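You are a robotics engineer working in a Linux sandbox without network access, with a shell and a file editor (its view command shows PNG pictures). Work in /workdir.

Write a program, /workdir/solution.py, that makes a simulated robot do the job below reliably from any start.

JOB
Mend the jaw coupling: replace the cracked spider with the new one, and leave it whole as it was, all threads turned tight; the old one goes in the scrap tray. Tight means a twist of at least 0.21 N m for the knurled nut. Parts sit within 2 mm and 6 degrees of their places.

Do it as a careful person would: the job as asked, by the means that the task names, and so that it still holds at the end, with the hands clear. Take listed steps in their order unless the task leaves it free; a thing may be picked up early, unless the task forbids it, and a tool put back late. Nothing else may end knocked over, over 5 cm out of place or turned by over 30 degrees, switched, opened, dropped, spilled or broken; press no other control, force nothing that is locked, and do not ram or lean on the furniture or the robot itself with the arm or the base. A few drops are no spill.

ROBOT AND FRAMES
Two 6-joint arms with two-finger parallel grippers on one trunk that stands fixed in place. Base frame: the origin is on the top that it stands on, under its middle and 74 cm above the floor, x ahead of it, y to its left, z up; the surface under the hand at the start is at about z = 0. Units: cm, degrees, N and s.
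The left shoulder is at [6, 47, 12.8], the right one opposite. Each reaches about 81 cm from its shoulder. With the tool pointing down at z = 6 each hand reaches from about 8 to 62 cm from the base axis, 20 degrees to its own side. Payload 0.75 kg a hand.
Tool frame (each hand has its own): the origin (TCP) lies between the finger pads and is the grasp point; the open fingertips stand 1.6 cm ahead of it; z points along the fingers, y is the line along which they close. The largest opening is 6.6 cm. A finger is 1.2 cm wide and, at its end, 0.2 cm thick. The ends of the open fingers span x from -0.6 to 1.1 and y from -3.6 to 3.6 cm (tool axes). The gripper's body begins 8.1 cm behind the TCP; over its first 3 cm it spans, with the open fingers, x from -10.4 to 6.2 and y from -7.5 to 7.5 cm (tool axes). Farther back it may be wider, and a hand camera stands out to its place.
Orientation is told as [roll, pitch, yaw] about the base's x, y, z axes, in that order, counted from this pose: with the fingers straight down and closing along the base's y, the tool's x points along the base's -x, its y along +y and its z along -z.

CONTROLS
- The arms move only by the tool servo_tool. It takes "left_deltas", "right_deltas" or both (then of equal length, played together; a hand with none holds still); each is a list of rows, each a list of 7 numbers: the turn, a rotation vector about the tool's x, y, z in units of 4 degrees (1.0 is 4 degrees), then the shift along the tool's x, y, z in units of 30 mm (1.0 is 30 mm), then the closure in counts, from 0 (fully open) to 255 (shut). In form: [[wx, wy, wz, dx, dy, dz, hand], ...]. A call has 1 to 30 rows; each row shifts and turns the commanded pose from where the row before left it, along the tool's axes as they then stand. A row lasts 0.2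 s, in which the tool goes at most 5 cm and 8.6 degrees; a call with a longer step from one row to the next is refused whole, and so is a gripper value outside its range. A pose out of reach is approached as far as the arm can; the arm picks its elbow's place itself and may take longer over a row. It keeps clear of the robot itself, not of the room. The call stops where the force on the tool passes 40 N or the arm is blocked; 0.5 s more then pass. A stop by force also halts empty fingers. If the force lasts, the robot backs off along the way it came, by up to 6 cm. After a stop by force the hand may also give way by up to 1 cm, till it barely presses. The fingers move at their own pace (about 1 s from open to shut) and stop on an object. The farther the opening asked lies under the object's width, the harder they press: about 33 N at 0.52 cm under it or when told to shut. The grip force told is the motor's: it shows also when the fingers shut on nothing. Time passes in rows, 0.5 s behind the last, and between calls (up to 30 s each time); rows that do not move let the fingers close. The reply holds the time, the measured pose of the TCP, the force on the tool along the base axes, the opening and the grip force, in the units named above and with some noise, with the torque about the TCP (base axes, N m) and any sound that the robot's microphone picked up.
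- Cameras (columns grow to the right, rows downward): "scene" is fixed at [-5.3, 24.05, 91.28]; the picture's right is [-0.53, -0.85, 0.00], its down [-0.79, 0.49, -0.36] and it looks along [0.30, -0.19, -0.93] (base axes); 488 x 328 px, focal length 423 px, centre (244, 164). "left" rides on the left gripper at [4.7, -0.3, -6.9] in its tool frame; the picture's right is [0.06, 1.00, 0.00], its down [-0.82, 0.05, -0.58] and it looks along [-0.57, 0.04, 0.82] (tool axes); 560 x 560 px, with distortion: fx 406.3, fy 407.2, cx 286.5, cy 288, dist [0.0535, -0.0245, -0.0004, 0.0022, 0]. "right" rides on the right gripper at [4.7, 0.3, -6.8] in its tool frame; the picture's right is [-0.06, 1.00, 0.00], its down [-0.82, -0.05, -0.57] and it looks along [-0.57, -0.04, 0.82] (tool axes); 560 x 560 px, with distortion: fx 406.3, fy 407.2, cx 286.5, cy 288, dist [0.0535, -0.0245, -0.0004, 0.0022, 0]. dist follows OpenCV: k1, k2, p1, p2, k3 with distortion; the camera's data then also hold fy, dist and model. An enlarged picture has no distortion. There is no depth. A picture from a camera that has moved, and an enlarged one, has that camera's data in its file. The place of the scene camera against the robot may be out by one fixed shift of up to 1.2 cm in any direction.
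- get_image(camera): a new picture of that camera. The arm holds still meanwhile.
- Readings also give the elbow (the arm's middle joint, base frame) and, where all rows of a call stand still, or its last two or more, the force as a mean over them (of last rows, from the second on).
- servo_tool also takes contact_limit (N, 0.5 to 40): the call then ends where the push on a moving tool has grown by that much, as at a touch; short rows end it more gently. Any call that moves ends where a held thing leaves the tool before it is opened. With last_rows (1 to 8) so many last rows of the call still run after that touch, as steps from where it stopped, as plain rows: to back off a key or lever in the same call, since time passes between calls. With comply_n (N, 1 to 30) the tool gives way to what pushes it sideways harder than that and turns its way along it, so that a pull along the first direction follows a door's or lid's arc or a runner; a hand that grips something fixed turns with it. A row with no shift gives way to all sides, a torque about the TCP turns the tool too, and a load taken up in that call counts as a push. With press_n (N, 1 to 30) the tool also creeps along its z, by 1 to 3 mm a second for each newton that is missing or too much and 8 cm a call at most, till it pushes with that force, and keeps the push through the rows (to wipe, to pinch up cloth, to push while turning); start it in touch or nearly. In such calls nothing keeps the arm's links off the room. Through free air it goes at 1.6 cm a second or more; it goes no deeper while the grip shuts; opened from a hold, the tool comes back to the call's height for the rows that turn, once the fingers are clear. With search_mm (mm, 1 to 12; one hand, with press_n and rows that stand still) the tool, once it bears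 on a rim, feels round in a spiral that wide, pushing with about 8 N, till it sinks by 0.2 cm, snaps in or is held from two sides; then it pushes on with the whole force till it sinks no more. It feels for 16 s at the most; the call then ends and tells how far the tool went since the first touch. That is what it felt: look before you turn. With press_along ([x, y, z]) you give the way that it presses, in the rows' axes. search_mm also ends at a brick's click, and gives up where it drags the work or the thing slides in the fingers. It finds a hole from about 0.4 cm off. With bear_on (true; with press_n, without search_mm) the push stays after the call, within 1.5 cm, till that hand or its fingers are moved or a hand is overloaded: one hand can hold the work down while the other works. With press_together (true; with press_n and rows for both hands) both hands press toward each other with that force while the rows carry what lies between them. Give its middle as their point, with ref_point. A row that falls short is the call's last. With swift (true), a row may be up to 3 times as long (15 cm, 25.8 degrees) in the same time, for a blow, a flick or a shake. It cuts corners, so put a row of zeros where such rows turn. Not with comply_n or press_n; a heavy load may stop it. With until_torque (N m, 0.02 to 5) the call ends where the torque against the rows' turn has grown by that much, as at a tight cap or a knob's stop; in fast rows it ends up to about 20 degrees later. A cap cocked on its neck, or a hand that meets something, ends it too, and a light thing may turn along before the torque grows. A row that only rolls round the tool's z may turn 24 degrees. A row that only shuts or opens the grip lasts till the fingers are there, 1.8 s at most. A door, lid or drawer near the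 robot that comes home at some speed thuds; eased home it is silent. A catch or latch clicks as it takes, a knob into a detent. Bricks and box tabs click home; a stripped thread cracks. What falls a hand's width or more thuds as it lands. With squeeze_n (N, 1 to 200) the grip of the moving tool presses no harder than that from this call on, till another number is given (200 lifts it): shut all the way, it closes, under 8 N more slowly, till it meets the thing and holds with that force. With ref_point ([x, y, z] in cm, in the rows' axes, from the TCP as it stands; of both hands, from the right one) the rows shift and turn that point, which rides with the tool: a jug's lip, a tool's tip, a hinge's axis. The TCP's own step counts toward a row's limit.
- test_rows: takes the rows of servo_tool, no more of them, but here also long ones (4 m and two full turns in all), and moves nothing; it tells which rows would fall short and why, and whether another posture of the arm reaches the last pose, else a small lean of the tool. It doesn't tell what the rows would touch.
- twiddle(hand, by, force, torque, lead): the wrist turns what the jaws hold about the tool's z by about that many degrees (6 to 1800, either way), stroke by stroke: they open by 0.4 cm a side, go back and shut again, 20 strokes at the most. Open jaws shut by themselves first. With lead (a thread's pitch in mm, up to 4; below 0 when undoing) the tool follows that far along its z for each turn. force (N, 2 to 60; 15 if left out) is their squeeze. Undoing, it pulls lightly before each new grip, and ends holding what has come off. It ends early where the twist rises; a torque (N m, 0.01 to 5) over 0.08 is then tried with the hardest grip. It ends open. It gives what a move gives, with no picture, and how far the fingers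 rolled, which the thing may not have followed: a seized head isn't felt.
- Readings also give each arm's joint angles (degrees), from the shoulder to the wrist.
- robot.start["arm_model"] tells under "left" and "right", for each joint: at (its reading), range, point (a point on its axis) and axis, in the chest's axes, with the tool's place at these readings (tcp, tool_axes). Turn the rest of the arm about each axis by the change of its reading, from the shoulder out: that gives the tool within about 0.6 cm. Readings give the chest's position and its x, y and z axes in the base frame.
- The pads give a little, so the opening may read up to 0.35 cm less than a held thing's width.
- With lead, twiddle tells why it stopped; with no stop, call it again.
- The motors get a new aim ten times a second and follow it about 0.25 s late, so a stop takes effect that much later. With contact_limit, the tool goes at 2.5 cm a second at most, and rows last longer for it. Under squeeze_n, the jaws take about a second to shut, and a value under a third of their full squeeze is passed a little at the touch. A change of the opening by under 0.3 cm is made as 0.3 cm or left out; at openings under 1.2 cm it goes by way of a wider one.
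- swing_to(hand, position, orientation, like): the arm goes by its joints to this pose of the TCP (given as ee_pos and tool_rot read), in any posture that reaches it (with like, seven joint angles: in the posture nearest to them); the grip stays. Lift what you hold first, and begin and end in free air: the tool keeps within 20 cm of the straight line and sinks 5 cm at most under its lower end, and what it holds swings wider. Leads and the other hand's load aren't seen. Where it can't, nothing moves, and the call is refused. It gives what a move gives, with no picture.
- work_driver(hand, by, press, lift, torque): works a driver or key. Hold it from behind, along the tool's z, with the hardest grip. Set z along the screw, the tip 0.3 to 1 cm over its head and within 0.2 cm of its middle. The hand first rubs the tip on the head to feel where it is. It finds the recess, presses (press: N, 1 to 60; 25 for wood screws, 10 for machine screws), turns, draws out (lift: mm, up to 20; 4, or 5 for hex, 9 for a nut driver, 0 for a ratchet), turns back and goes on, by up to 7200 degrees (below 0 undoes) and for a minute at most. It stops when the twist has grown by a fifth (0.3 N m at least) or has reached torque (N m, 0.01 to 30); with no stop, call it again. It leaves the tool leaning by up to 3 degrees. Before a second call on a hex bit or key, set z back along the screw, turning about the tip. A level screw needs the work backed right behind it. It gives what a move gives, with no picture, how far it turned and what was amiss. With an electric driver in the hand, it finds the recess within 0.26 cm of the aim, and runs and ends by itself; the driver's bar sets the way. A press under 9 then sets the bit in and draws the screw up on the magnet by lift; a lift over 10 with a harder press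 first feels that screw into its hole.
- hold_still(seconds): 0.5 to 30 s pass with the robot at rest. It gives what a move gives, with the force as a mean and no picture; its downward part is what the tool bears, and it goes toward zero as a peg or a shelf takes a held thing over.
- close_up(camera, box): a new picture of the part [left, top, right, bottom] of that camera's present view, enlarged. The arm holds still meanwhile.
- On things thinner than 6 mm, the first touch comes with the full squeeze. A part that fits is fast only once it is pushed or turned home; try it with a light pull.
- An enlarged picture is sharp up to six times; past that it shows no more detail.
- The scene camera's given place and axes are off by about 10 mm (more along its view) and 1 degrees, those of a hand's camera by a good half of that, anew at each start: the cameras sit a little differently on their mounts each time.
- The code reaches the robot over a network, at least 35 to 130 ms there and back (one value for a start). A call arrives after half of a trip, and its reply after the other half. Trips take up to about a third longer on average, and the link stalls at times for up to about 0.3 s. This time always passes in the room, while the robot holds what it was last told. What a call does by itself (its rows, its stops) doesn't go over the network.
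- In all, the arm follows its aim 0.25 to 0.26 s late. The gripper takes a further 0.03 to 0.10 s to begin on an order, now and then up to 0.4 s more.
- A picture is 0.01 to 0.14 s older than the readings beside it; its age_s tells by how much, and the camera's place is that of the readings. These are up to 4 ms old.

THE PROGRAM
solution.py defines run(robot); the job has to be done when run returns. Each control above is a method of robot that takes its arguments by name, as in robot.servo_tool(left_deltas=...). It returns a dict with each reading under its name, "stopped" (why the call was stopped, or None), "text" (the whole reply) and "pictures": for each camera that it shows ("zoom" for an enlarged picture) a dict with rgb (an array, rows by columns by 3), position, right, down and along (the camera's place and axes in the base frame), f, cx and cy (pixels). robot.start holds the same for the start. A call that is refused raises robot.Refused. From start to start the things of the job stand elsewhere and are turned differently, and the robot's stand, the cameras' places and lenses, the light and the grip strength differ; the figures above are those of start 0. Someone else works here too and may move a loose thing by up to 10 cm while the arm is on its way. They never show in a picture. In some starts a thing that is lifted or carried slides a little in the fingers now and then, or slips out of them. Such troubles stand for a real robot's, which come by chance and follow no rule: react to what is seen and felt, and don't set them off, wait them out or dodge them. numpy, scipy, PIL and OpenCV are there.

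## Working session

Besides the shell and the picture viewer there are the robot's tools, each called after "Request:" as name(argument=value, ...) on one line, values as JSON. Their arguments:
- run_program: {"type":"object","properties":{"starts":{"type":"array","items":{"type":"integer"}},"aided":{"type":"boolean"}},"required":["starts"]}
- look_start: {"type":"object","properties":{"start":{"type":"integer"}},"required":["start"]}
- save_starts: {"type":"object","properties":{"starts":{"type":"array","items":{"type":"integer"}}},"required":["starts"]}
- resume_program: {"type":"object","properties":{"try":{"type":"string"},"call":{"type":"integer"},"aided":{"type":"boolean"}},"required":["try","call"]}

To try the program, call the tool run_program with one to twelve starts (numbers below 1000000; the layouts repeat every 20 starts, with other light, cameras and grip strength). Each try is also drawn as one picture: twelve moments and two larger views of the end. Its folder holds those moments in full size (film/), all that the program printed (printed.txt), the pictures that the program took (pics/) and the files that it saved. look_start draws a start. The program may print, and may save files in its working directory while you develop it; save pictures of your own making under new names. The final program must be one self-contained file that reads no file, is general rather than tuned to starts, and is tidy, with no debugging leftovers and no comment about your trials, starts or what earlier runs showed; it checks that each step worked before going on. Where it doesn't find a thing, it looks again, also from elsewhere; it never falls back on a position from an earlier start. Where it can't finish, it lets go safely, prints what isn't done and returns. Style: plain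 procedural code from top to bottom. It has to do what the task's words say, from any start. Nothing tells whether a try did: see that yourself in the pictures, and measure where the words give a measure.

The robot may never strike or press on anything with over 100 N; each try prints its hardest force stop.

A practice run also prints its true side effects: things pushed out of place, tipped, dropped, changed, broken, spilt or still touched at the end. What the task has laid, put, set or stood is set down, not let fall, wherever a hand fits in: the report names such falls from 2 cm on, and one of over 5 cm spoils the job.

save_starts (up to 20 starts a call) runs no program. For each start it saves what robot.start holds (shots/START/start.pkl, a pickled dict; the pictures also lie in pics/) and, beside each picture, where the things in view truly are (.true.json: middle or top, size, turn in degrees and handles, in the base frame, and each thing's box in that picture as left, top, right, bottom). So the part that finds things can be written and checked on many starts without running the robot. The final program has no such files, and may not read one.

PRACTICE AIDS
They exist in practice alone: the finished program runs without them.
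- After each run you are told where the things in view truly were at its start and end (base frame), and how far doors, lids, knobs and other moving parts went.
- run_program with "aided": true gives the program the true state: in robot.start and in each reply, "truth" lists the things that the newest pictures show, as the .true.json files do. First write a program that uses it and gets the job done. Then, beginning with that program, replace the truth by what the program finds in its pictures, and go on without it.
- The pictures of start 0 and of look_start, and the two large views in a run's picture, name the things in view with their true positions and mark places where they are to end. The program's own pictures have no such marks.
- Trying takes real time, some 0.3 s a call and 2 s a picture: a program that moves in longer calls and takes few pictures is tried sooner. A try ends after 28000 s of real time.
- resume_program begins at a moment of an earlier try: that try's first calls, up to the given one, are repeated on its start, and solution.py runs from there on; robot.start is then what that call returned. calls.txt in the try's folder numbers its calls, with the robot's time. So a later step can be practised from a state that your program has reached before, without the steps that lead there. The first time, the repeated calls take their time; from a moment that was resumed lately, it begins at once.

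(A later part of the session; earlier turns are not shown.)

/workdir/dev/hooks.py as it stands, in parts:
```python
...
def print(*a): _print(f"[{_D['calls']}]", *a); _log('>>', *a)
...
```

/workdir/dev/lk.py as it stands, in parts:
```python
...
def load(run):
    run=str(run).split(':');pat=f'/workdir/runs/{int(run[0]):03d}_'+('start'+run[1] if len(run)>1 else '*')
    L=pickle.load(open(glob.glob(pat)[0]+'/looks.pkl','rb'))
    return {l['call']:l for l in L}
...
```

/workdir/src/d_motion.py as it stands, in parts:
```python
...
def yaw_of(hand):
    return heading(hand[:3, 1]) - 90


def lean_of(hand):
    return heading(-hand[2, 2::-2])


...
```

```bash
cd /workdir && cat dev/hooks.py dev/xdrop.py dev/seg.sh dev/lk.py dev/crop.py
```

```text
# ======== DEV HOOKS
import pickle as _pk, traceback as _tb, time as _time
np.set_printoptions(suppress=True, linewidth=200)
_D = dict(n=0, t=0, looks=[], truth=None, depth=0, calls=0)
def _f(M):
    if M is None: return 'None'
    return f"{M[:3,3].round(2)} yaw {heading(M[:3,0]):.1f} tilt {tilt_of(M):.1f}"
_print = print
def _log(*a):
    with open('log.txt', 'a') as f: _print(f"[{_D['calls']} {_D['t']:.0f}s]" + ' ' * _D['depth'], *a, file=f)
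def print(*a): _print(f"[{_D['calls']}]", *a); _log('>>', *a)
def _truth(name):
    key = {'nut': 'knurled nut', 'upper hub': 'upper coupling hub', 'tray': 'scrap tray'}.get(name, name)
    for t in _D['truth'] or []:
        if t['name'] == key: return f"TRUE {t['centre']} {t['yaw']} {t['tilt']}"
    return ''
class _Robot:
    def __init__(s, r): s.r = r; s.start = r.start; s.Refused = r.Refused
    def __getattr__(s, k):
        def call(**kw):
            fake = False
            if k == 'servo_tool' and _D.get('drop') is not None:
                key = [x for x in kw if x.endswith('_deltas')][0]; rows = kw[key]
                if _D['drop'] < len(rows):
                    i = _D['drop']; _D['drop'] = None; fake = True
                    kw[key] = rows[:i] + [r[:6] + [0] for r in (rows + [[0.0] * 7] * 2)[i:i + 2]] + [[0.0] * 6 + [0]] * 2 + [[0.0] * 6 + [255]] * 8
                else: _D['drop'] -= len(rows)
            rep = getattr(s.r, k)(**kw); _D['calls'] += 1
            if fake: rep = dict(rep, stopped='left the tool (dev drop)')
            if _D['calls'] > _D.get('max_calls', 2200): raise KeyError('too many calls')
            _D['t'] = rep.get('time', _D['t'])
            if rep.get('pictures'):
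                _D['truth'] = rep.get('truth'); _D['pic'] = list(rep['pictures'].values())[0]
            extra = [l for l in rep['text'].split('\n') if not l.startswith(('left_', 'right_', 'time', 'chest', 'left joints', 'right joints'))]
            if k not in ('get_image', 'close_up') and (rep.get('stopped') or k != 'servo_tool' or 'reach' in rep['text'] or 'eard' in rep['text'] or 'ound' in rep['text']):
                _log('!!', k, rep.get('stopped'), extra)
            _D['rep'] = rep
            return rep
        return call
def _wrap(name, before=None, after=None):
    fn = globals()[name]
    def w(*a, **k):
        c0 = _D['calls']
        if before: _log(name, before(*a, **k)); _D['depth'] += 1
        try: r = fn(*a, **k)
        finally:
            if before: _D['depth'] -= 1
        if after:
            s = after(r, _D['calls'] - c0, *a, **k)
            if s is not None: _log(name, '->', s)
        return r
    globals()[name] = w
def _look_after(v, n, arm):
    p = {k: x for k, x in _D['pic'].items() if k != 'rgb'}
    p['png'] = cv2.imencode('.png', _D['pic']['rgb'])[1]
    _D['looks'].append(dict(call=_D['calls'], pic=p, arm={k: (x.copy() if hasattr(x, 'copy') else x) for k, x in arm.items()}, truth=_D['truth'],
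                            face=world.get('open_face'), fixture=world.get('fixture'), poses=dict(world['poses'])))
_wrap('look', after=_look_after)
_q = []
_fit0 = fit
def fit(*a, **k):
    r = _fit0(*a, **k); _q.append(r[1]); return r
def _qs():
    s = f"q {max(_q):.2f}/{len(_q)}" if _q else ''; _q.clear(); return s
def _err(arm, goal):
    e = difference(true_pose(arm), goal); return f"{e[3:].round(2)} {np.degrees(e[:3]).round(1)}"
_wrap('calibrate_camera', after=lambda r, n, arm: (arm['side'], _qs(), difference(arm['given_mount'], arm['mount']).round(3).tolist()))
_wrap('fit_fixture', after=lambda r, n, v, s, face, d: f"{_qs()} " + ('None' if r is None else f"{_f(r @ shift(z=12.6))}"))
_wrap('meet_fixture', before=lambda arm, g: (arm['side'], _f(g)), after=lambda r, n, arm, g: (r, arm['offset'].round(2).tolist(), np.degrees(difference(np.eye(4), arm['skew'])[:3]).round(1).tolist()))
_see0 = see_part
def see_part(arm, part, guess):
    n = len(_D['looks']); M = _see0(arm, part, guess); _D['looks'][n].update(part=part['name'], guess=guess, result=M); return M
_wrap('see_part', after=lambda r, n, arm, part, g: f"{part['name']} {_qs()} {_f(r)} {_truth(part['name'])}")
_wrap('see_in_hand', after=lambda r, n, arm: f"{_qs()} op {arm['opening']} {arm['in_hand'][:3,3].round(2)} at {_f(held_pose(arm))} {_truth(arm['holds']['name'])}")
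_wrap('see_tray', after=lambda r, n, v, g: f"{_f(r[0])} {r[1]:.2f} {_truth('tray')}")
_wrap('settle', after=lambda r, n, arm, goal, *a, **k: f"n={n} {_err(arm, goal)}")
_wrap('climb', after=lambda r, n, arm, h, **k: f"{r} n={n} to {h.round(2)} at {true_pose(arm)[:3,3].round(2)}" + (f" part {_f(held_pose(arm))}" if arm['holds'] else ''))
_wrap('survey', after=lambda r, n: ({k: _f(M) for k, M in world['poses'].items()}, len(world['tall'])))
_wrap('free_spot', after=lambda r, n, *a: r)
_wrap('roll', after=lambda r, n, arm, angle, *a, **k: f"{angle:.0f} q6 {arm['joints'][6]} op {arm['opening']} T {r[arm['side'] + '_torque']} F {r[arm['side'] + '_ft_force']} at {true_pose(arm)[:3,3].round(2)}" if arm['closure'] == 255 else None)
_wrap('hover_over', before=lambda part, t: part['name'], after=lambda r, n, part, t: f"{r[0]['side']} yaw {yaw_of(true_pose(r[0])):.0f} lean {r[0]['lean']:.0f}")
_wrap('pick_up', before=lambda arm, part, M: part['name'], after=lambda r, n, arm, *a: f"opening {arm['opening']}")
for _n in ('put_in_tray', 'unscrew'): _wrap(_n, before=lambda arm: arm['side'])
_wrap('measure_at_shaft', after=lambda r, n, arm: f"{(r[:3,3]-world['fixture'][:3,3]).round(2)} yaw {heading(r[:3,0]):.1f} tilt {tilt_of(r):.1f} op {arm['opening']}")
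_wrap('match_shape', after=lambda r, n, v, part, place, floor: f"{_f(r[0])} toward {heading(r[0][:3,2]):.0f} q {r[1]:.2f} floor {floor}")
_wrap('let_go', before=lambda arm: _f(held_pose(arm)) + f" lean {lean_of(true_pose(arm)):.0f}" if arm['holds'] else '')
_wrap('set_down', before=lambda arm, p, *a: p.round(1))
def _ckpt(*a, **k):
    _pk.dump({k: x for k, x in world.items() if k != 'robot'}, open(f"ckpt_{_D['calls']}.pkl", 'wb')); return 'CKPT'
for _n in ('take_off', 'put_on', 'put_on_shaft', 'run_down', 'tighten'): _wrap(_n, before=_ckpt)
_wrap('feel_twist', after=lambda r, n, arm: f"{r:.2f} op {arm['opening']}")
_wrap('grip_nut', after=lambda r, n, arm, *a, **k: f"{r:.2f} op {arm['opening']}")
_V = True
_run0 = run
def _restore(robot, path):
    world.clear(); world.update(_pk.load(open(path, 'rb'))); world['robot'] = robot
    for arm in world['arms']:
        if arm['holds']: arm['holds'] = [p for p in (NUT, HUB, OLD, NEW) if p['name'] == arm['holds']['name']][0]
def run(robot):
    robot = _Robot(robot)
    try: (globals().get('_experiment') or _run0)(robot)
    except Exception as e: _log(_tb.format_exc()); print('CRASH', repr(e)[:200])
    finally:
        _pk.dump(_D['looks'], open('looks.pkl', 'wb')); _ckpt(); _log('end; cpu', round(_time.process_time()))
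def _resume(robot, run, ckpt, call=None):
    import glob
    d = glob.glob(f'/workdir/runs/{run:03d}_*')[0]
    _restore(robot, f'{d}/ckpt_{ckpt}.pkl'); _D['calls'] = call or ckpt
    robot.start = dict(robot.start); robot.start.setdefault('chest position', [0, 0, 12.8])
    if call:
        l = [l for l in _pk.load(open(d + '/looks.pkl', 'rb')) if l['call'] == call][0]
        arm = [a for a in world['arms'] if a['side'] == l['arm']['side']][0]
        arm.update(l['arm']); world.update(poses=l['poses'], open_face=l['face'])
        if arm['holds']: arm['holds'] = [p for p in (NUT, HUB, OLD, NEW) if p['name'] == arm['holds']['name']][0]
        return arm
import random
def _true(part):
    key = {'nut': 'knurled nut', 'upper hub': 'upper coupling hub'}.get(part['name'], part['name'])
    for t in _D['truth'] or []:
        if t['name'] == key: return t
def _drop(arm, part, rnd):
    a = rnd.uniform(100, 280) if arm['side'] == 'right' else rnd.uniform(80, 260)
    out = apply(turn('z', a), [1, 0, 0]); top = STUD_TOP + part['height'] + 0.8
    yaw = heading(held_pose(arm)[:3, 0]) + wrap(bearing(arm, at_coupling()) - yaw_of(true_pose(arm)))
    travel(arm, holding_at(arm, at_coupling() + [0, 0, top + 0.5] + rnd.uniform(0, 2.5) * out, yaw))
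    _D['drop'] = rnd.choice([1, 2, 2, 3, 3, 4] if part is not HUB else [1, 3, 4, 4, 5])
    try: move(arm, shift(*(15 * out)) @ true_pose(arm))
    except Mishap: pass
    _D['drop'] = None
    free_hands(); world['robot'].hold_still(seconds=3); go_home(arm); look_at_scene(); t = _true(part)
    if not t or t['centre'][2] < -1: print('LOST', part['name']); return False
    _log('DROP', part['name'], t); return t
def _recover(part, t0):
    c0 = _D['calls']; note = ''
    for n in range(8):
        try:
            free_hands()
            arm, M = hover_over(part, at_coupling()); t = _true(part)
            if part is NUT and t and t['tilt'] > 160 and not tumbled(M) and M[2, 3] < 1.7 and apart(M[:3, 3], at_coupling()) > 11:
                world['poses']['nut'] = turned_over(NUT, M); note += ' flip'; continue
            if not tumbled(M) and min(apart(M[:3, 3], at_coupling()), apart(M[:3, 3], world['poses']['tray'][:3, 3])) > 9 and stretch(arm, at_coupling()) < 57.3 and -1 < arm['lean'] < 20:
                if t0: print(part['name'], t0['centre'], t0['tilt'], '-> tilt', t and t['tilt'], 'rounds', n, note, 'from call', c0)
                return arm, M
            carry(arm, part, M, at_coupling(), lambda arm: put_aside(arm, [arm]))
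        except Mishap as m: _log('mishap', m); note += ' M'
        except Unfinished as m: note += str(m); break
    print('FAILED', part['name'], t0 and (t0['centre'], t0['tilt']), note, 'from call', c0)
    return None, None
def _experiment(robot):
    _D['max_calls'] = 1500
    rnd = random.Random(SEED + int(abs(robot.start['left_ee_pos'][0] * 1000 + robot.start['right_ee_pos'][1] * 77777)))
    world.clear(); world.update(robot=robot, poses={}, open_face=HUB_SEAT); world['arms'] = [make_arm('right'), make_arm('left')]
    get_ready()
    for part, n in ((NUT, 3), (NEW, 3), (HUB, 2)):
        if part is not NEW: see_through(lambda: take_off(part))
        t = None
        for i in range(n + 1):
            arm, M = _recover(part, t)
            if arm is None or i == n: break
            try:
                pick_up(arm, part, M); t = _drop(arm, part, rnd)
            except Mishap as m: _log('mishap', m); t = None; continue
            if not t: break
SEED = 1
#!/bin/bash
# seg.sh RUN START FROM TO
d=$(printf "/workdir/runs/%03d_start%s" $1 $2)
awk -v a=$3 -v b=$4 '{ if (match($0,/^\[[0-9]+/)) c=substr($0,2,RLENGTH-1)+0; if (c>=a && c<=b) print }' $(ls $d/log.txt $d/printed.txt 2>/dev/null | head -1) | sed -e "s/; the commanded pose is now the measured one.*//" | cut -c1-${5:-190}
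"""helpers for offline work on looks.pkl"""
import pickle,time,sys
for f in ('a_head','a_const','b_geom','c_pics','d_motion','e_look','f_task'): exec(open(f'/workdir/src/{f}.py').read())
np.set_printoptions(suppress=True,linewidth=200)
import glob
def load(run):
    run=str(run).split(':');pat=f'/workdir/runs/{int(run[0]):03d}_'+('start'+run[1] if len(run)>1 else '*')
    L=pickle.load(open(glob.glob(pat)[0]+'/looks.pkl','rb'))
    return {l['call']:l for l in L}
def view_of(l):
    pic=dict(l['pic'],rgb=cv2.imdecode(l['pic']['png'],1));arm=dict(l['arm'])
    if arm['holds']: arm['holds']=[p for p in (NUT,HUB,OLD,NEW) if p['name']==arm['holds']['name']][0]
    world.update(fixture=l['fixture'],open_face=l['face'],poses=dict(l['poses']))
    tool=true_pose(arm);view=make_view(pic,tool@arm['mount'],arm['balance'])
    return arm,without(view,finger_covers(view,tool,arm['opening']))
def img(view,gamma=0.8): return (np.clip(view['channels'][...,:3],0,1)**gamma*255).astype(np.uint8).copy()
def draw(view,M,outline_from,im=None,col=(255,0,255)):
    if im is None: im=img(view)
    o=outline_from(apply(inverse(M),view['camera'][:3,3]));uv=project(view,apply(M,o[:,:3]))
    for p,b in zip(uv,sample(view['blind'],uv,1)):
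        if not b: cv2.circle(im,tuple(int(round(x)) for x in p),1,col,-1)
    return im
def show(ims,cols,size):
    ims=[cv2.resize(i,(size,size*i.shape[0]//i.shape[1]),interpolation=cv2.INTER_AREA if size<i.shape[1] else cv2.INTER_CUBIC) for i in ims]
    H=max(i.shape[0] for i in ims);ims=[np.vstack([i,np.zeros((H-i.shape[0],size,3),np.uint8)]) for i in ims]
    while len(ims)%cols: ims.append(ims[0]*0)
    cv2.imwrite('/workdir/pics/t.png',np.vstack([np.hstack(ims[i:i+cols]) for i in range(0,len(ims),cols)])[...,::-1])
def fmt(M): return 'None' if M is None else f"{M[:3,3].round(2)} yaw {heading(M[:3,0]):.1f} tilt {tilt_of(M):.1f}"
if __name__=='__main__':
    L=load(sys.argv[1]);ims=[]
    for c in sys.argv[4:]:
        im=img(view_of(L[int(c)])[1]);cv2.putText(im,c,(5,25),0,0.9,(255,0,255),2);ims.append(im)
    show(ims,int(sys.argv[2]),int(sys.argv[3]))
"""crop.py cols size RUN:START:CALL ... : crops around the result"""
exec(open('/workdir/dev/lk.py').read().split("if __name__")[0])
ims=[];cache={}
for a in sys.argv[4:]:
    r,s,c=a.split(':')
    if (r,s) not in cache: cache[r,s]=load(r+':'+s)
    l=cache[r,s][int(c)];arm,v=view_of(l);M=l.get('result'); M=l['guess'] if M is None else M
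    u=project(v,M[:3,3])[0];d=np.linalg.norm(M[:3,3]-v['camera'][:3,3]);h=int(406*float(sys.argv[3])/d)
    im=np.pad(img(v),((400,400),(400,400),(0,0)));im=im[int(u[1])+400-h:int(u[1])+400+h,int(u[0])+400-h:int(u[0])+400+h]
    im=cv2.resize(im,(int(sys.argv[2]),)*2,interpolation=cv2.INTER_CUBIC);cv2.putText(im,a,(5,20),0,0.6,(255,0,255),2);ims.append(im)
show(ims,int(sys.argv[1]),int(sys.argv[2]))
```

```bash
cd /workdir && ls runs/022_start0 && dev/seg.sh 22 0 193 260 220
```

```text
calls.txt
ckpt_166.pkl
ckpt_35.pkl
ckpt_377.pkl
ckpt_419.pkl
ckpt_458.pkl
film
film.png
log.txt
looks.pkl
pics
printed.txt
solution.py
[193 274s] DROP nut {'name': 'knurled nut', 'centre': [28.1, -3.6, 0.6], 'size': [2.9, 2.9, 1.2], 'yaw': -177.0, 'tilt': 0, 'foot_top_z': [0.0, 1.2]}
[193 274s] hover_over nut
[196 280s]  see_part -> nut q 0.00/2 None TRUE [28.1, -3.6, 0.6] -177.0 0
[202 292s]  see_part -> nut q 0.78/2 [28.32 -2.67  1.15] yaw 32.2 tilt 0.4 TRUE [28.1, -3.6, 0.6] -177.0 0
[205 298s]  see_part -> nut q 0.95/1 [27.96 -3.01  1.31] yaw 32.2 tilt 0.4 TRUE [28.1, -3.6, 0.6] -177.0 0
[205 298s] hover_over -> left yaw 84 lean 2
[205 298s] pick_up nut
[208 305s]  settle -> n=3 [-0.02 -0.04  0.13] [ 1.5  0.2 -0.2]
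[209 305s]  see_part -> nut q 0.92/1 [28.07 -2.97  1.36] yaw 32.2 tilt 0.2 TRUE [28.1, -3.6, 0.6] -177.0 0
[211 307s]  settle -> n=2 [-0.05  0.    0.  ] [-0.2 -0.3  0.2]
[217 312s]  climb -> False n=6 to [28.09 -2.81  2.09] at [28.27 -2.69  2.35]
[217 312s] mishap the fingers met something beside the nut
[217 312s] let_go 
[219 315s] hover_over nut
[221 317s]  see_part -> nut q 0.93/1 [27.98 -3.09  1.44] yaw 32.2 tilt 0.8 TRUE [28.1, -3.6, 0.6] -177.0 0
[221 317s] hover_over -> left yaw 84 lean 3
[221 317s] pick_up nut
[223 322s]  settle -> n=2 [0.   0.03 0.1 ] [1.2 0.8 0. ]
[224 322s]  see_part -> nut q 0.89/1 [28.08 -2.98  1.38] yaw 32.2 tilt 0.2 TRUE [28.1, -3.6, 0.6] -177.0 0
[226 324s]  settle -> n=2 [-0.04  0.03 -0.06] [-0.4 -0.4 -0.2]
[233 331s]  climb -> False n=7 to [28.1  -2.83  2.12] at [28.32 -2.75  2.38]
[233 331s] mishap the fingers met something beside the nut
[233 331s] let_go 
[235 333s] hover_over nut
[237 335s]  see_part -> nut q 0.93/1 [27.97 -3.07  1.45] yaw 32.2 tilt 1.2 TRUE [28.1, -3.6, 0.6] -177.0 0
[237 335s] hover_over -> left yaw 84 lean 3
[237 335s] pick_up nut
[241 342s]  settle -> n=4 [0.08 0.01 0.07] [0.2 0.5 0.2]
[242 342s]  see_part -> nut q 0.91/1 [28.08 -2.98  1.4 ] yaw 32.2 tilt 0.6 TRUE [28.1, -3.6, 0.6] -177.0 0
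[248 347s]  settle -> n=6 [-0.01  0.2  -0.3 ] [ 0.3 -0.  -0.4]
[253 352s]  climb -> False n=5 to [28.1  -2.83  2.14] at [28.02 -2.81  2.42]
[253 352s] mishap the fingers met something beside the nut
[253 352s] let_go 
[255 354s] hover_over nut
[257 356s]  see_part -> nut q 0.94/1 [27.98 -3.11  1.45] yaw 32.2 tilt 1.0 TRUE [28.1, -3.6, 0.6] -177.0 0
[257 356s] hover_over -> left yaw 84 lean 3
[257 356s] pick_up nut
[259 361s]  settle -> n=2 [-0.05 -0.03  0.22] [ 0.2  0.5 -0.1]
[260 361s]  see_part -> nut q 0.92/1 [28.06 -2.97  1.36] yaw 32.2 tilt 0.2 TRUE [28.1, -3.6, 0.6] -177.0 0
```

```bash
cd /workdir && dev/seg.sh 22 10 218 262 200; echo ......; dev/seg.sh 22 7 429 480 200
```

```text
[218 291s] DROP nut {'name': 'knurled nut', 'centre': [21.6, 11.1, 1.6], 'size': [2.9, 2.9, 1.2], 'yaw': -40.0, 'tilt': 180, 'foot_top_z': [1.0, 2.2]}
[218 291s] hover_over nut
[221 296s]  see_part -> nut q 0.98/2 [21.78 10.67  2.33] yaw 17.1 tilt 2.1 TRUE [21.6, 11.1, 1.6] -40.0 180
[225 300s]  match_shape -> [26.31 -2.11  2.28] yaw -15.2 tilt 84.9 toward 20 q 0.82 floor 0.0
[225 300s]  see_part -> nut q 0.61/100 [26.31 -2.11  2.28] yaw -15.2 tilt 84.9 TRUE [21.6, 11.1, 1.6] -40.0 180
[229 307s]  see_part -> nut q 0.47/84 None TRUE [21.6, 11.1, 1.6] -40.0 180
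[235 319s]  see_part -> nut q 0.90/2 [21.17  9.87  2.23] yaw 17.1 tilt 1.0 TRUE [21.6, 11.1, 1.6] -40.0 180
[235 319s] hover_over -> left yaw -81 lean -0
[235 319s] pick_up nut
[238 324s]  settle -> n=3 [-0.02 -0.14  0.2 ] [-1.3 -0.2  0. ]
[239 324s]  see_part -> nut q 0.75/1 [21.14  9.8   2.22] yaw 17.1 tilt 1.0 TRUE [21.6, 11.1, 1.6] -40.0 180
[241 326s]  settle -> n=2 [-0.04 -0.03 -0.02] [-0.1  0.2  0.1]
[243 328s]  climb -> True n=2 to [21.18  9.6   2.92] at [21.2   9.74  3.02]
[249 333s]  settle -> n=6 [-0.03 -0.12 -0.1 ] [-0.1  0.1  0.5]
[250 333s]  see_part -> nut q 0.75/1 [21.16  9.7   2.14] yaw 17.1 tilt 1.1 TRUE [21.6, 11.1, 1.6] -40.0 180
[254 336s]  !! servo_tool stopped in row 1 (left hand): the force on the tool passed its limit at 40 N (the readings are from after the stop)
[254 336s] mishap the left hand met something
[254 336s] let_go 
[256 338s] hover_over nut
[258 340s]  match_shape -> [26.77 -2.13  1.45] yaw 108.0 tilt 94.3 toward 13 q 0.81 floor 0.0
[258 340s]  see_part -> nut q 0.61/86 [26.77 -2.13  1.45] yaw 108.0 tilt 94.3 TRUE [21.6, 11.1, 1.6] -40.0 180
[262 347s]  see_part -> nut q 0.45/84 None TRUE [21.6, 11.1, 1.6] -40.0 180
......
[429 572s] DROP new spider {'name': 'new spider', 'centre': [29.0, -25.0, 2.8], 'size': [5.3, 5.6, 1.5], 'yaw': -103.0, 'tilt': 90, 'foot_top_z': [-0.9, 6.5]}
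[429 572s] hover_over new spider
[430 574s]  !! servo_tool None ['right hand out of reach, approached as far as the arm can: row 2 (row 2: joint 4, 6 at its end (1 is at the shoulder); short by 1.2 cm and 6.0 degrees)']
[431 575s]  !! servo_tool None ['right hand out of reach, approached as far as the arm can: row 1 (row 1: joint 4, 6 at its end (1 is at the shoulder); short by 1.1 cm and 3.0 degrees)']
[432 575s]  match_shape -> [ 32.46 -24.11   2.84] yaw 31.9 tilt 94.5 toward 164 q 0.96 floor 0.0
[432 575s]  see_part -> new spider q 0.42/90 [ 32.46 -24.11   2.84] yaw 31.9 tilt 94.5 TRUE [29.0, -25.0, 2.8] -103.0 90
[433 578s]  !! servo_tool None ['right hand out of reach, approached as far as the arm can: row 1 (row 1: joint 4, 6 at its end (1 is at the shoulder); short by 1.2 cm and 6.0 degrees)']
[434 579s]  !! servo_tool None ['right hand out of reach, approached as far as the arm can: row 1 (row 1: joint 4, 6 at its end (1 is at the shoulder); short by 1.7 cm and 6.0 degrees)']
[435 579s]  match_shape -> [ 33.88 -24.51   2.95] yaw 32.1 tilt 85.7 toward -16 q 0.96 floor 0.0
[435 579s]  see_part -> new spider q 0.42/84 [ 32.44 -24.1    2.84] yaw 32.1 tilt 94.3 TRUE [29.0, -25.0, 2.8] -103.0 90
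[435 579s] hover_over -> right yaw 41 lean -0
[435 579s] pick_up new spider
[436 582s]  !! servo_tool None ['right hand out of reach, approached as far as the arm can: row 1 (row 1: joint 4, 6 at its end (1 is at the shoulder); short by 0.9 cm and 3.0 degrees)']
[437 583s]  !! servo_tool None ['right hand out of reach, approached as far as the arm can: row 1 (row 1: joint 4, 6 at its end (1 is at the shoulder); short by 0.9 cm and 3.0 degrees)']
[438 584s]  !! servo_tool None ['right hand out of reach, approached as far as the arm can: row 1 (row 1: joint 4, 6 at its end (1 is at the shoulder); short by 0.9 cm and 3.0 degrees)']
[439 585s]  !! servo_tool None ['right hand out of reach, approached as far as the arm can: row 1 (row 1: joint 4, 6 at its end (1 is at the shoulder); short by 0.8 cm and 3.0 degrees)']
[440 586s]  !! servo_tool None ['right hand out of reach, approached as far as the arm can: row 1 (row 1: joint 4, 6 at its end (1 is at the shoulder); short by 0.8 cm and 3.0 degrees)']
[441 587s]  !! servo_tool None ['right hand out of reach, approached as far as the arm can: row 1 (row 1: joint 4, 6 at its end (1 is at the shoulder); short by 0.9 cm and 3.0 degrees)']
[441 587s]  settle -> n=6 [  6.84   7.79 -14.77] [ -8.4   3.1 -55.3]
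[442 587s]  match_shape -> [ 32.42 -24.14   2.84] yaw -103.0 tilt 94.5 toward 164 q 0.96 floor 0.0
[442 587s]  see_part -> new spider q 0.37/84 [ 32.42 -24.14   2.84] yaw -103.0 tilt 94.5 TRUE [29.0, -25.0, 2.8] -103.0 90
[443 590s]  !! servo_tool None ['right hand out of reach, approached as far as the arm can: row 1 (row 1: joint 4, 6 at its end (1 is at the shoulder); short by 1.0 cm and 5.0 degrees)']
[444 591s]  !! servo_tool None ['right hand out of reach, approached as far as the arm can: row 1 (row 1: joint 4, 6 at its end (1 is at the shoulder); short by 0.9 cm and 5.0 degrees)']
[445 592s]  !! servo_tool None ['right hand out of reach, approached as far as the arm can: row 1 (row 1: joint 4, 6 at its end (1 is at the shoulder); short by 0.9 cm and 5.0 degrees)']
[446 592s]  !! servo_tool None ['right hand out of reach, approached as far as the arm can: row 1 (row 1: joint 4, 6 at its end (1 is at the shoulder); short by 0.9 cm and 5.0 degrees)']
[447 593s]  !! servo_tool None ['right hand out of reach, approached as far as the arm can: row 1 (row 1: joint 4, 6 at its end (1 is at the shoulder); short by 0.9 cm and 5.0 degrees)']
[448 594s]  !! servo_tool None ['right hand out of reach, approached as far as the arm can: row 1 (row 1: joint 4, 6 at its end (1 is at the shoulder); short by 0.9 cm and 5.0 degrees)']
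[448 594s]  settle -> n=6 [6.47 8.03 0.29] [ -8.3   2.8 -54.2]
[449 595s]  !! servo_tool None ['right hand out of reach, approached as far as the arm can: row 2 (row 2: joint 4, 6 at its end (1 is at the shoulder); short by 0.8 cm and 0.0 degrees)']
[451 597s]  climb -> False n=3 to [ 33.33 -24.4    3.9 ] at [ 27.45 -32.12  21.8 ]
[451 597s] mishap the fingers met something beside the new spider
[451 597s] hover_over new spider
[452 598s]  !! servo_tool None ['right hand out of reach, approached as far as the arm can: row 1 (row 1: joint 4, 6 at its end (1 is at the shoulder); short by 0.9 cm and 6.0 degrees)']
[453 599s]  !! servo_tool None ['right hand out of reach, approached as far as the arm can: row 1 (row 1: joint 4, 6 at its end (1 is at the shoulder); short by 1.3 cm and 5.0 degrees)']
[454 599s]  match_shape -> [ 33.75 -24.66   2.96] yaw 34.3 tilt 85.6 toward -16 q 0.96 floor 0.0
[454 599s]  see_part -> new spider q 0.38/84 [ 32.31 -24.24   2.84] yaw 34.3 tilt 94.4 TRUE [29.0, -25.0, 2.8] -103.0 90
[454 599s] hover_over -> right yaw 38 lean 30
[454 599s] pick_up new spider
[455 602s]  !! servo_tool None ['right hand out of reach, approached as far as the arm can: row 1 (row 1: joint 4, 6 at its end (1 is at the shoulder); short by 0.9 cm and 3.0 degrees)']
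[456 603s]  !! servo_tool None ['right hand out of reach, approached as far as the arm can: row 1 (row 1: joint 4, 6 at its end (1 is at the shoulder); short by 0.8 cm and 3.0 degrees)']
[457 604s]  !! servo_tool None ['right hand out of reach, approached as far as the arm can: row 1 (row 1: joint 4, 6 at its end (1 is at the shoulder); short by 0.9 cm and 3.0 degrees)']
[458 604s]  !! servo_tool None ['right hand out of reach, approached as far as the arm can: row 1 (row 1: joint 4, 6 at its end (1 is at the shoulder); short by 0.9 cm and 3.0 degrees)']
[459 605s]  !! servo_tool None ['right hand out of reach, approached as far as the arm can: row 1 (row 1: joint 4, 6 at its end (1 is at the shoulder); short by 0.9 cm and 3.0 degrees)']
[460 606s]  !! servo_tool None ['right hand out of reach, approached as far as the arm can: row 1 (row 1: joint 4, 6 at its end (1 is at the shoulder); short by 0.9 cm and 3.0 degrees)']
[460 606s]  settle -> n=6 [  4.27   7.71 -14.11] [ -2.6 -26.  -54. ]
[461 606s]  match_shape -> [ 33.72 -24.65   2.96] yaw 29.6 tilt 85.7 toward -16 q 0.97 floor 0.0
[461 606s]  see_part -> new spider q 0.34/84 [ 32.29 -24.23   2.85] yaw 29.6 tilt 94.3 TRUE [29.0, -25.0, 2.8] -103.0 90
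[462 609s]  !! servo_tool None ['right hand out of reach, approached as far as the arm can: row 1 (row 1: joint 4, 6 at its end (1 is at the shoulder); short by 0.8 cm and 5.0 degrees)']
[463 610s]  !! servo_tool None ['right hand out of reach, approached as far as the arm can: row 1 (row 1: joint 4, 6 at its end (1 is at the shoulder); short by 0.8 cm and 5.0 degrees)']
[464 611s]  !! servo_tool None ['right hand out of reach, approached as far as the arm can: row 1 (row 1: joint 4, 6 at its end (1 is at the shoulder); short by 0.8 cm and 5.0 degrees)']
[465 612s]  !! servo_tool None ['right hand out of reach, approached as far as the arm can: row 1 (row 1: joint 4, 6 at its end (1 is at the shoulder); short by 0.8 cm and 5.0 degrees)']
[466 613s]  !! servo_tool None ['right hand out of reach, approached as far as the arm can: row 1 (row 1: joint 4, 6 at its end (1 is at the shoulder); short by 0.8 cm and 5.0 degrees)']
[467 614s]  !! servo_tool None ['right hand out of reach, approached as far as the arm can: row 1 (row 1: joint 4, 6 at its end (1 is at the shoulder); short by 0.8 cm and 5.0 degrees)']
[467 614s]  settle -> n=6 [3.84 7.83 0.21] [ -2.9 -25.  -53.4]
[468 615s]  !! servo_tool None ['right hand out of reach, approached as far as the arm can: row 2 (row 2: joint 4, 6 at its end (1 is at the shoulder); short by 0.9 cm and 0.0 degrees)']
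[470 617s]  !! servo_tool None ['right hand out of reach, approached as far as the arm can: row 2 (row 2: joint 4, 6 at its end (1 is at the shoulder); short by 0.9 cm and 0.0 degrees)']
[471 618s]  !! servo_tool None ['right hand out of reach, approached as far as the arm can: row 2 (row 2: joint 4, 6 at its end (1 is at the shoulder); short by 0.8 cm and 0.0 degrees)']
[472 619s]  climb -> False n=5 to [ 32.69 -24.34   3.87] at [ 29.93 -31.19  20.2 ]
[472 619s] mishap the fingers met something beside the new spider
[472 619s] hover_over new spider
[473 620s]  !! servo_tool None ['right hand out of reach, approached as far as the arm can: row 1 (row 1: joint 4, 6 at its end (1 is at the shoulder); short by 0.9 cm and 7.0 degrees)']
[474 620s]  !! servo_tool None ['right hand out of reach, approached as far as the arm can: row 1 (row 1: joint 4, 6 at its end (1 is at the shoulder); short by 1.5 cm and 7.0 degrees)']
[475 620s]  match_shape -> [ 33.51 -24.71   2.95] yaw 27.1 tilt 85.8 toward -16 q 0.98 floor 0.0
[475 620s]  see_part -> new spider q 0.33/84 [ 32.07 -24.31   2.84] yaw 27.1 tilt 94.2 TRUE [29.0, -25.0, 2.8] -103.0 90
[475 620s] hover_over -> right yaw 37 lean -0
[475 620s] pick_up new spider
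[476 624s]  !! servo_tool None ['right hand out of reach, approached as far as the arm can: row 1 (row 1: joint 4, 6 at its end (1 is at the shoulder); short by 0.9 cm and 3.0 degrees)']
[477 624s]  !! servo_tool None ['right hand out of reach, approached as far as the arm can: row 1 (row 1: joint 4, 6 at its end (1 is at the shoulder); short by 0.9 cm and 3.0 degrees)']
[478 625s]  !! servo_tool None ['right hand out of reach, approached as far as the arm can: row 1 (row 1: joint 4, 6 at its end (1 is at the shoulder); short by 0.9 cm and 3.0 degrees)']
[479 626s]  !! servo_tool None ['right hand out of reach, approached as far as the arm can: row 1 (row 1: joint 4, 6 at its end (1 is at the shoulder); short by 0.9 cm and 3.0 degrees)']
[480 627s]  !! servo_tool None ['right hand out of reach, approached as far as the arm can: row 1 (row 1: joint 4, 6 at its end (1 is at the shoulder); short by 0.8 cm and 3.0 degrees)']
```

```bash
cd /workdir && dev/seg.sh 22 7 570 660 200; echo ....; dev/seg.sh 22 3 337 392 200
```

```text
[570 716s]  !! servo_tool None ['right hand out of reach, approached as far as the arm can: row 1 (row 1: joint 4, 6 at its end (1 is at the shoulder); short by 0.9 cm and 3.0 degrees)']
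[571 717s]  !! servo_tool None ['right hand out of reach, approached as far as the arm can: row 1 (row 1: joint 4, 6 at its end (1 is at the shoulder); short by 1.0 cm and 3.0 degrees)']
[572 718s]  !! servo_tool None ['right hand out of reach, approached as far as the arm can: row 1 (row 1: joint 4, 6 at its end (1 is at the shoulder); short by 1.0 cm and 3.0 degrees)']
[573 719s]  !! servo_tool None ['right hand out of reach, approached as far as the arm can: row 1 (row 1: joint 4, 6 at its end (1 is at the shoulder); short by 0.9 cm and 3.0 degrees)']
[574 720s]  !! servo_tool None ['right hand out of reach, approached as far as the arm can: row 1 (row 1: joint 4, 6 at its end (1 is at the shoulder); short by 0.9 cm and 3.0 degrees)']
[574 720s]  settle -> n=6 [ -2.49   8.45 -10.31] [ -4.7 -13.7 -44.7]
[575 720s]  match_shape -> [ 31.85 -24.14   2.86] yaw -102.2 tilt 91.7 toward 167 q 0.95 floor 0.0
[575 720s]  see_part -> new spider q 0.26/84 [ 31.85 -24.14   2.86] yaw -102.2 tilt 91.7 TRUE [29.0, -25.0, 2.8] -103.0 90
[576 722s]  !! servo_tool None ['right hand out of reach, approached as far as the arm can: row 1 (row 1: joint 4, 6 at its end (1 is at the shoulder); short by 1.1 cm and 5.0 degrees)']
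[577 723s]  !! servo_tool None ['right hand out of reach, approached as far as the arm can: row 1 (row 1: joint 4, 6 at its end (1 is at the shoulder); short by 0.9 cm and 5.0 degrees)']
[578 724s]  !! servo_tool None ['right hand out of reach, approached as far as the arm can: row 1 (row 1: joint 4, 6 at its end (1 is at the shoulder); short by 0.9 cm and 5.0 degrees)']
[579 725s]  !! servo_tool None ['right hand out of reach, approached as far as the arm can: row 1 (row 1: joint 4, 6 at its end (1 is at the shoulder); short by 1.0 cm and 4.0 degrees)']
[580 726s]  !! servo_tool None ['right hand out of reach, approached as far as the arm can: row 1 (row 1: joint 4, 6 at its end (1 is at the shoulder); short by 0.9 cm and 4.0 degrees)']
[581 727s]  !! servo_tool None ['right hand out of reach, approached as far as the arm can: row 1 (row 1: joint 4, 6 at its end (1 is at the shoulder); short by 1.0 cm and 4.0 degrees)']
[581 727s]  settle -> n=6 [-2.61  8.81  0.23] [ -4.4 -13.3 -42.9]
[582 728s]  !! servo_tool None ['right hand out of reach, approached as far as the arm can: row 1 (row 1: joint 4, 6 at its end (1 is at the shoulder); short by 0.6 cm and 0.0 degrees)']
[583 728s]  climb -> False n=2 to [ 32.26 -24.24   3.85] at [ 34.57 -33.08  17.73]
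[583 728s] mishap the fingers met something beside the new spider
[583 728s] >> FAILED new spider ([29.0, -25.0, 2.8], 90)  M M M M M M M M from call 429
[583 728s] take_off CKPT
[583 728s]  hover_over upper hub
[584 729s]   !! servo_tool None ['right hand out of reach, approached as far as the arm can: row 1 (row 1: joint 4, 6 at its end (1 is at the shoulder); short by 1.4 cm and 1.0 degrees)']
[585 730s]   !! servo_tool None ['right hand out of reach, approached as far as the arm can: row 1 (row 1: joint 4, 6 at its end (1 is at the shoulder); short by 1.4 cm and 1.0 degrees)']
[586 730s]   fit_fixture -> q 0.00/7 None
[586 730s]   fit_fixture -> q 0.00/37 None
[586 730s]   see_part -> upper hub q 0.00/56 None TRUE [34.0, -5.0, 9.4] -89.0 0
[587 732s]   !! servo_tool None ['right hand out of reach, approached as far as the arm can: row 1 (row 1: joint 4, 6 at its end (1 is at the shoulder); short by 1.5 cm and 1.0 degrees)']
[588 732s]   !! servo_tool None ['right hand out of reach, approached as far as the arm can: row 1 (row 1: joint 4, 6 at its end (1 is at the shoulder); short by 1.4 cm and 1.0 degrees)']
[589 732s]   fit_fixture -> q 0.00/7 None
[589 732s]   fit_fixture -> q 0.00/37 None
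[589 732s]   match_shape -> [44.05 -8.85  3.89] yaw 34.3 tilt 64.5 toward -10 q 0.74 floor 0.0
[589 732s]   see_part -> upper hub q 0.42/84 None TRUE [34.0, -5.0, 9.4] -89.0 0
[591 736s]   !! servo_tool None ['right hand out of reach, approached as far as the arm can: row 1 (row 1: joint 4, 6 at its end (1 is at the shoulder); short by 2.1 cm and 5.0 degrees)']
[593 737s]   !! servo_tool None ['right hand out of reach, approached as far as the arm can: row 1 (row 1: joint 4, 6 at its end (1 is at the shoulder); short by 2.2 cm and 4.0 degrees)']
[594 738s]   !! servo_tool None ['right hand out of reach, approached as far as the arm can: row 1 (row 1: joint 4, 6 at its end (1 is at the shoulder); short by 1.9 cm and 2.0 degrees)']
[595 738s]   see_part -> upper hub q 0.00/2 None TRUE [34.0, -5.0, 9.4] -89.0 0
[596 739s]   !! servo_tool None ['right hand out of reach, approached as far as the arm can: row 1 (row 1: joint 4, 6 at its end (1 is at the shoulder); short by 2.0 cm and 4.0 degrees)']
[597 740s]   !! servo_tool None ['right hand out of reach, approached as far as the arm can: row 1 (row 1: joint 4, 6 at its end (1 is at the shoulder); short by 1.8 cm and 2.0 degrees)']
[598 740s]   see_part -> upper hub q 0.00/2 None TRUE [34.0, -5.0, 9.4] -89.0 0
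[599 741s]   !! servo_tool None ['right hand out of reach, approached as far as the arm can: row 1 (row 1: joint 4, 6 at its end (1 is at the shoulder); short by 1.8 cm and 4.0 degrees)']
[602 746s]   match_shape -> [ 39.19 -20.16   1.1 ] yaw -34.0 tilt 155.6 toward 143 q 0.46 floor 0.0
[602 746s]   match_shape -> [ 38.09 -11.78   1.45] yaw 144.0 tilt 147.1 toward 70 q 0.50 floor 0.0
[602 746s]   see_part -> upper hub q 0.44/58 None TRUE [34.0, -5.0, 9.4] -89.0 0
[606 755s]   !! servo_tool None ['right hand out of reach, approached as far as the arm can: row 1 (row 1: joint 4, 6 at its end (1 is at the shoulder); short by 2.6 cm and 4.0 degrees)']
[608 756s]   !! servo_tool None ['right hand out of reach, approached as far as the arm can: row 1 (row 1: joint 4, 6 at its end (1 is at the shoulder); short by 1.6 cm and 5.0 degrees)']
[610 757s]   !! servo_tool None ['right hand out of reach, approached as far as the arm can: row 1 (row 1: joint 4, 6 at its end (1 is at the shoulder); short by 1.9 cm and 4.0 degrees)']
[614 762s]   !! servo_tool None ['right hand out of reach, approached as far as the arm can: row 1 (row 1: joint 4, 6 at its end (1 is at the shoulder); short by 1.8 cm and 4.0 degrees)']
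[617 766s]   see_part -> upper hub q 0.40/30 None TRUE [34.0, -5.0, 9.4] -89.0 0
[618 768s]   !! servo_tool None ['right hand out of reach, approached as far as the arm can: row 1 (row 1: joint 4, 6 at its end (1 is at the shoulder); short by 2.2 cm and 5.0 degrees)']
[623 776s]   !! servo_tool None ['right hand out of reach, approached as far as the arm can: row 1 (row 1: joint 4, 6 at its end (1 is at the shoulder); short by 2.3 cm and 3.0 degrees)']
[625 778s]   !! servo_tool None ['right hand out of reach, approached as far as the arm can: row 1 (row 1: joint 4, 6 at its end (1 is at the shoulder); short by 1.3 cm and 6.0 degrees)']
[627 778s]   !! servo_tool None ['right hand out of reach, approached as far as the arm can: row 1 (row 1: joint 4, 6 at its end (1 is at the shoulder); short by 2.2 cm and 4.0 degrees)']
[629 780s]   !! servo_tool None ['right hand out of reach, approached as far as the arm can: row 1 (row 1: joint 4, 6 at its end (1 is at the shoulder); short by 2.1 cm and 5.0 degrees)']
[634 789s]   !! servo_tool None ['right hand out of reach, approached as far as the arm can: row 1 (row 1: joint 4, 6 at its end (1 is at the shoulder); short by 2.1 cm and 1.0 degrees)']
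[635 790s]   !! servo_tool None ['right hand out of reach, approached as far as the arm can: row 1 (row 1: joint 4, 6 at its end (1 is at the shoulder); short by 2.2 cm and 2.0 degrees)']
[636 790s]   see_part -> upper hub q 0.23/2 None TRUE [34.0, -5.0, 9.4] -89.0 0
[637 791s]   !! servo_tool None ['right hand out of reach, approached as far as the arm can: row 1 (row 1: joint 4, 6 at its end (1 is at the shoulder); short by 2.0 cm and 5.0 degrees)']
[641 796s]   !! servo_tool None ['right hand out of reach, approached as far as the arm can: row 1 (row 1: joint 4, 6 at its end (1 is at the shoulder); short by 2.0 cm and 5.0 degrees)']
[644 801s]   match_shape -> [50.64  4.49  1.96] yaw 127.7 tilt 132.9 toward 2 q 0.81 floor 0.0
[644 801s]   see_part -> upper hub q 0.00/2 [50.64  4.49  1.96] yaw 127.7 tilt 132.9 TRUE [34.0, -5.0, 9.4] -89.0 0
[645 803s]   !! servo_tool None ['right hand out of reach, approached as far as the arm can: row 1 (row 1: joint 4, 6 at its end (1 is at the shoulder); short by 2.0 cm and 5.0 degrees)']
[649 809s]   see_part -> upper hub  None TRUE [34.0, -5.0, 9.4] -89.0 0
[650 810s]   !! servo_tool None ['right hand out of reach, approached as far as the arm can: row 1 (row 1: joint 4, 6 at its end (1 is at the shoulder); short by 1.9 cm and 5.0 degrees)']
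[653 816s] Traceback (most recent call last):
  File "solution.py", line 1606, in run
    try: (globals().get('_experiment') or _run0)(robot)
         ~~~~~~~~~~~~~~~~~~~~~~~~~~~~~~~~~~~~~~~^^^^^^^
  File "solution.py", line 1660, in _experiment
    if part is not NEW: see_through(lambda: take_off(part))
                        ~~~~~~~~~~~^^^^^^^^^^^^^^^^^^^^^^^^
  File "solution.py", line 1476, in see_through
    if step():
       ~~~~^^
  File "solution.py", line 1660, in <lambda>
    if part is not NEW: see_through(lambda: take_off(part))
                                            ~~~~~~~~^^^^^^
  File "solution.py", line 1550, in w
    try: r = fn(*a, **k)
             ~~^^^^^^^^^
  File "solution.py", line 1402, in take_off
    arm, M = hover_over(part, at_coupling())
             ~~~~~~~~~~^^^^^^^^^^^^^^^^^^^^^
  File "solution.py", line 1550, in w
    try: r = fn(*a, **k)
             ~~^^^^^^^^^
  File "solution.py", line 1106, in hover_over
    raise Unfinished(f"the {part['name']} is nowhere to be seen")
<run_path>.Unfinished: the upper hub is nowhere to be seen

[653 816s] >> CRASH Unfinished('the upper hub is nowhere to be seen')
[653 816s] end; cpu 57
....
[337 450s] DROP new spider {'name': 'new spider', 'centre': [23.6, 5.8, 1.8], 'size': [5.3, 5.6, 1.5], 'yaw': 56.0, 'tilt': 180, 'foot_top_z': [1.0, 2.5]}
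[337 450s] hover_over new spider
[340 456s]  see_part -> new spider q 0.00/6 None TRUE [23.6, 5.8, 1.8] 56.0 180
[346 467s]  see_part -> new spider q 0.00/6 None TRUE [23.6, 5.8, 1.8] 56.0 180
[350 471s]  match_shape -> [22.85  6.61  3.14] yaw 6.2 tilt 66.1 toward -42 q 0.56 floor 0.0
[350 471s]  see_part -> new spider q 0.38/90 None TRUE [23.6, 5.8, 1.8] 56.0 180
[371 507s]  see_part -> new spider q 0.00/6 None TRUE [23.6, 5.8, 1.8] 56.0 180
[385 529s]  see_part -> new spider q 0.00/6 None TRUE [23.6, 5.8, 1.8] 56.0 180
[390 537s] >> FAILED new spider ([23.6, 5.8, 1.8], 180) the new spider is nowhere to be seen from call 337
[390 537s] take_off CKPT
[390 537s]  hover_over upper hub
```

```bash
cd /workdir && python - <<'E'
exec(open('dev/lk.py').read().split("if __name__")[0])
L=load('22:7')
for c in sorted(L):
    if 405<c<450 or 580<c<612:
        a=L[c]['arm'];print(c,a['side'],a['joints'],a['read'][:3,3].round(1),round(yaw_of(a['read'])),round(lean_of(a['read'])))
m=a['model']
for k in m: print(k,m[k])
E
```

```text
410 right [62.0, 8.5, 0.0, 123.2, -175.7, -46.6, 155.7] [ 20.7 -17.1   1.7] 83 3
417 right [62.1, 8.3, 0.0, 123.6, -175.9, -46.0, 155.7] [ 20.6 -17.1   1.7] 84 3
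432 right [35.4, -21.0, 0.0, 111.4, -175.4, -88.9, 175.0] [ 25.5 -31.2  22.8] 40 1
435 right [35.3, -21.0, 0.0, 111.6, -175.3, -88.4, 175.2] [ 25.6 -31.1  22.7] 40 1
442 right [34.3, -20.2, 0.0, 112.2, -175.4, -87.0, 175.2] [ 26.2 -31.2  22. ] 39 1
586 right [27.5, -13.2, 0.0, 115.2, -175.5, -64.8, 175.4] [ 34.5 -30.5  17.7] 31 13
589 right [30.6, -9.5, 0.0, 111.7, -175.5, -66.3, 175.4] [ 34.7 -28.3  17.5] 34 12
595 right [30.5, -10.2, 0.0, 100.0, -175.4, -79.0, 175.4] [ 34.8 -28.2  23.9] 35 12
598 right [30.5, -10.2, 0.0, 100.9, -175.5, -78.8, 175.4] [ 34.7 -28.3  23.5] 35 11
602 left [61.7, 2.2, 0.0, 106.9, -4.1, 67.3, 10.1] [24.5 15.2 12.8] -53 4
607 right [30.3, -10.3, 0.0, 91.6, -175.5, -88.6, 175.4] [ 34.3 -28.7  28.3] 36 10
609 right [30.3, -10.3, 0.0, 91.5, -175.5, -88.6, 175.4] [ 34.3 -28.7  28.4] 36 11
at [50.33, 9.22, 0.0, 68.7, 0.08, 103.37, 50.0]
range [[-175.0, 175.0], [-104.0, 70.0], [0.0, 0.0], [2.0, 178.0], [-175.0, 175.0], [-105.0, 126.0], [-175.0, 175.0]]
point [[6.0, -47.0, -4.8], [6.0, -47.0, 0.0], [6.0, -47.0, 0.0], [12.82, -38.77, 28.66], [25.31, -23.72, 32.84], [31.55, -16.19, 34.93], [31.39, -16.37, 24.46]]
axis [[0.0, 0.0, 1.0], [-0.7697, 0.6384, 0.0], [0.0, 0.0, 0.0], [-0.7697, 0.6384, 0.0], [0.6242, 0.7527, 0.2091], [-0.7699, 0.6381, 0.0013], [-0.0155, -0.0166, -0.9997]]
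slides [False, False, False, False, False, False, False]
tcp [31.25, -16.52, 14.97]
tool_axes [[-0.9999, -0.0052, 0.0148], [-0.0055, 0.9998, -0.0166], [-0.0147, -0.0166, -0.9998]]
```

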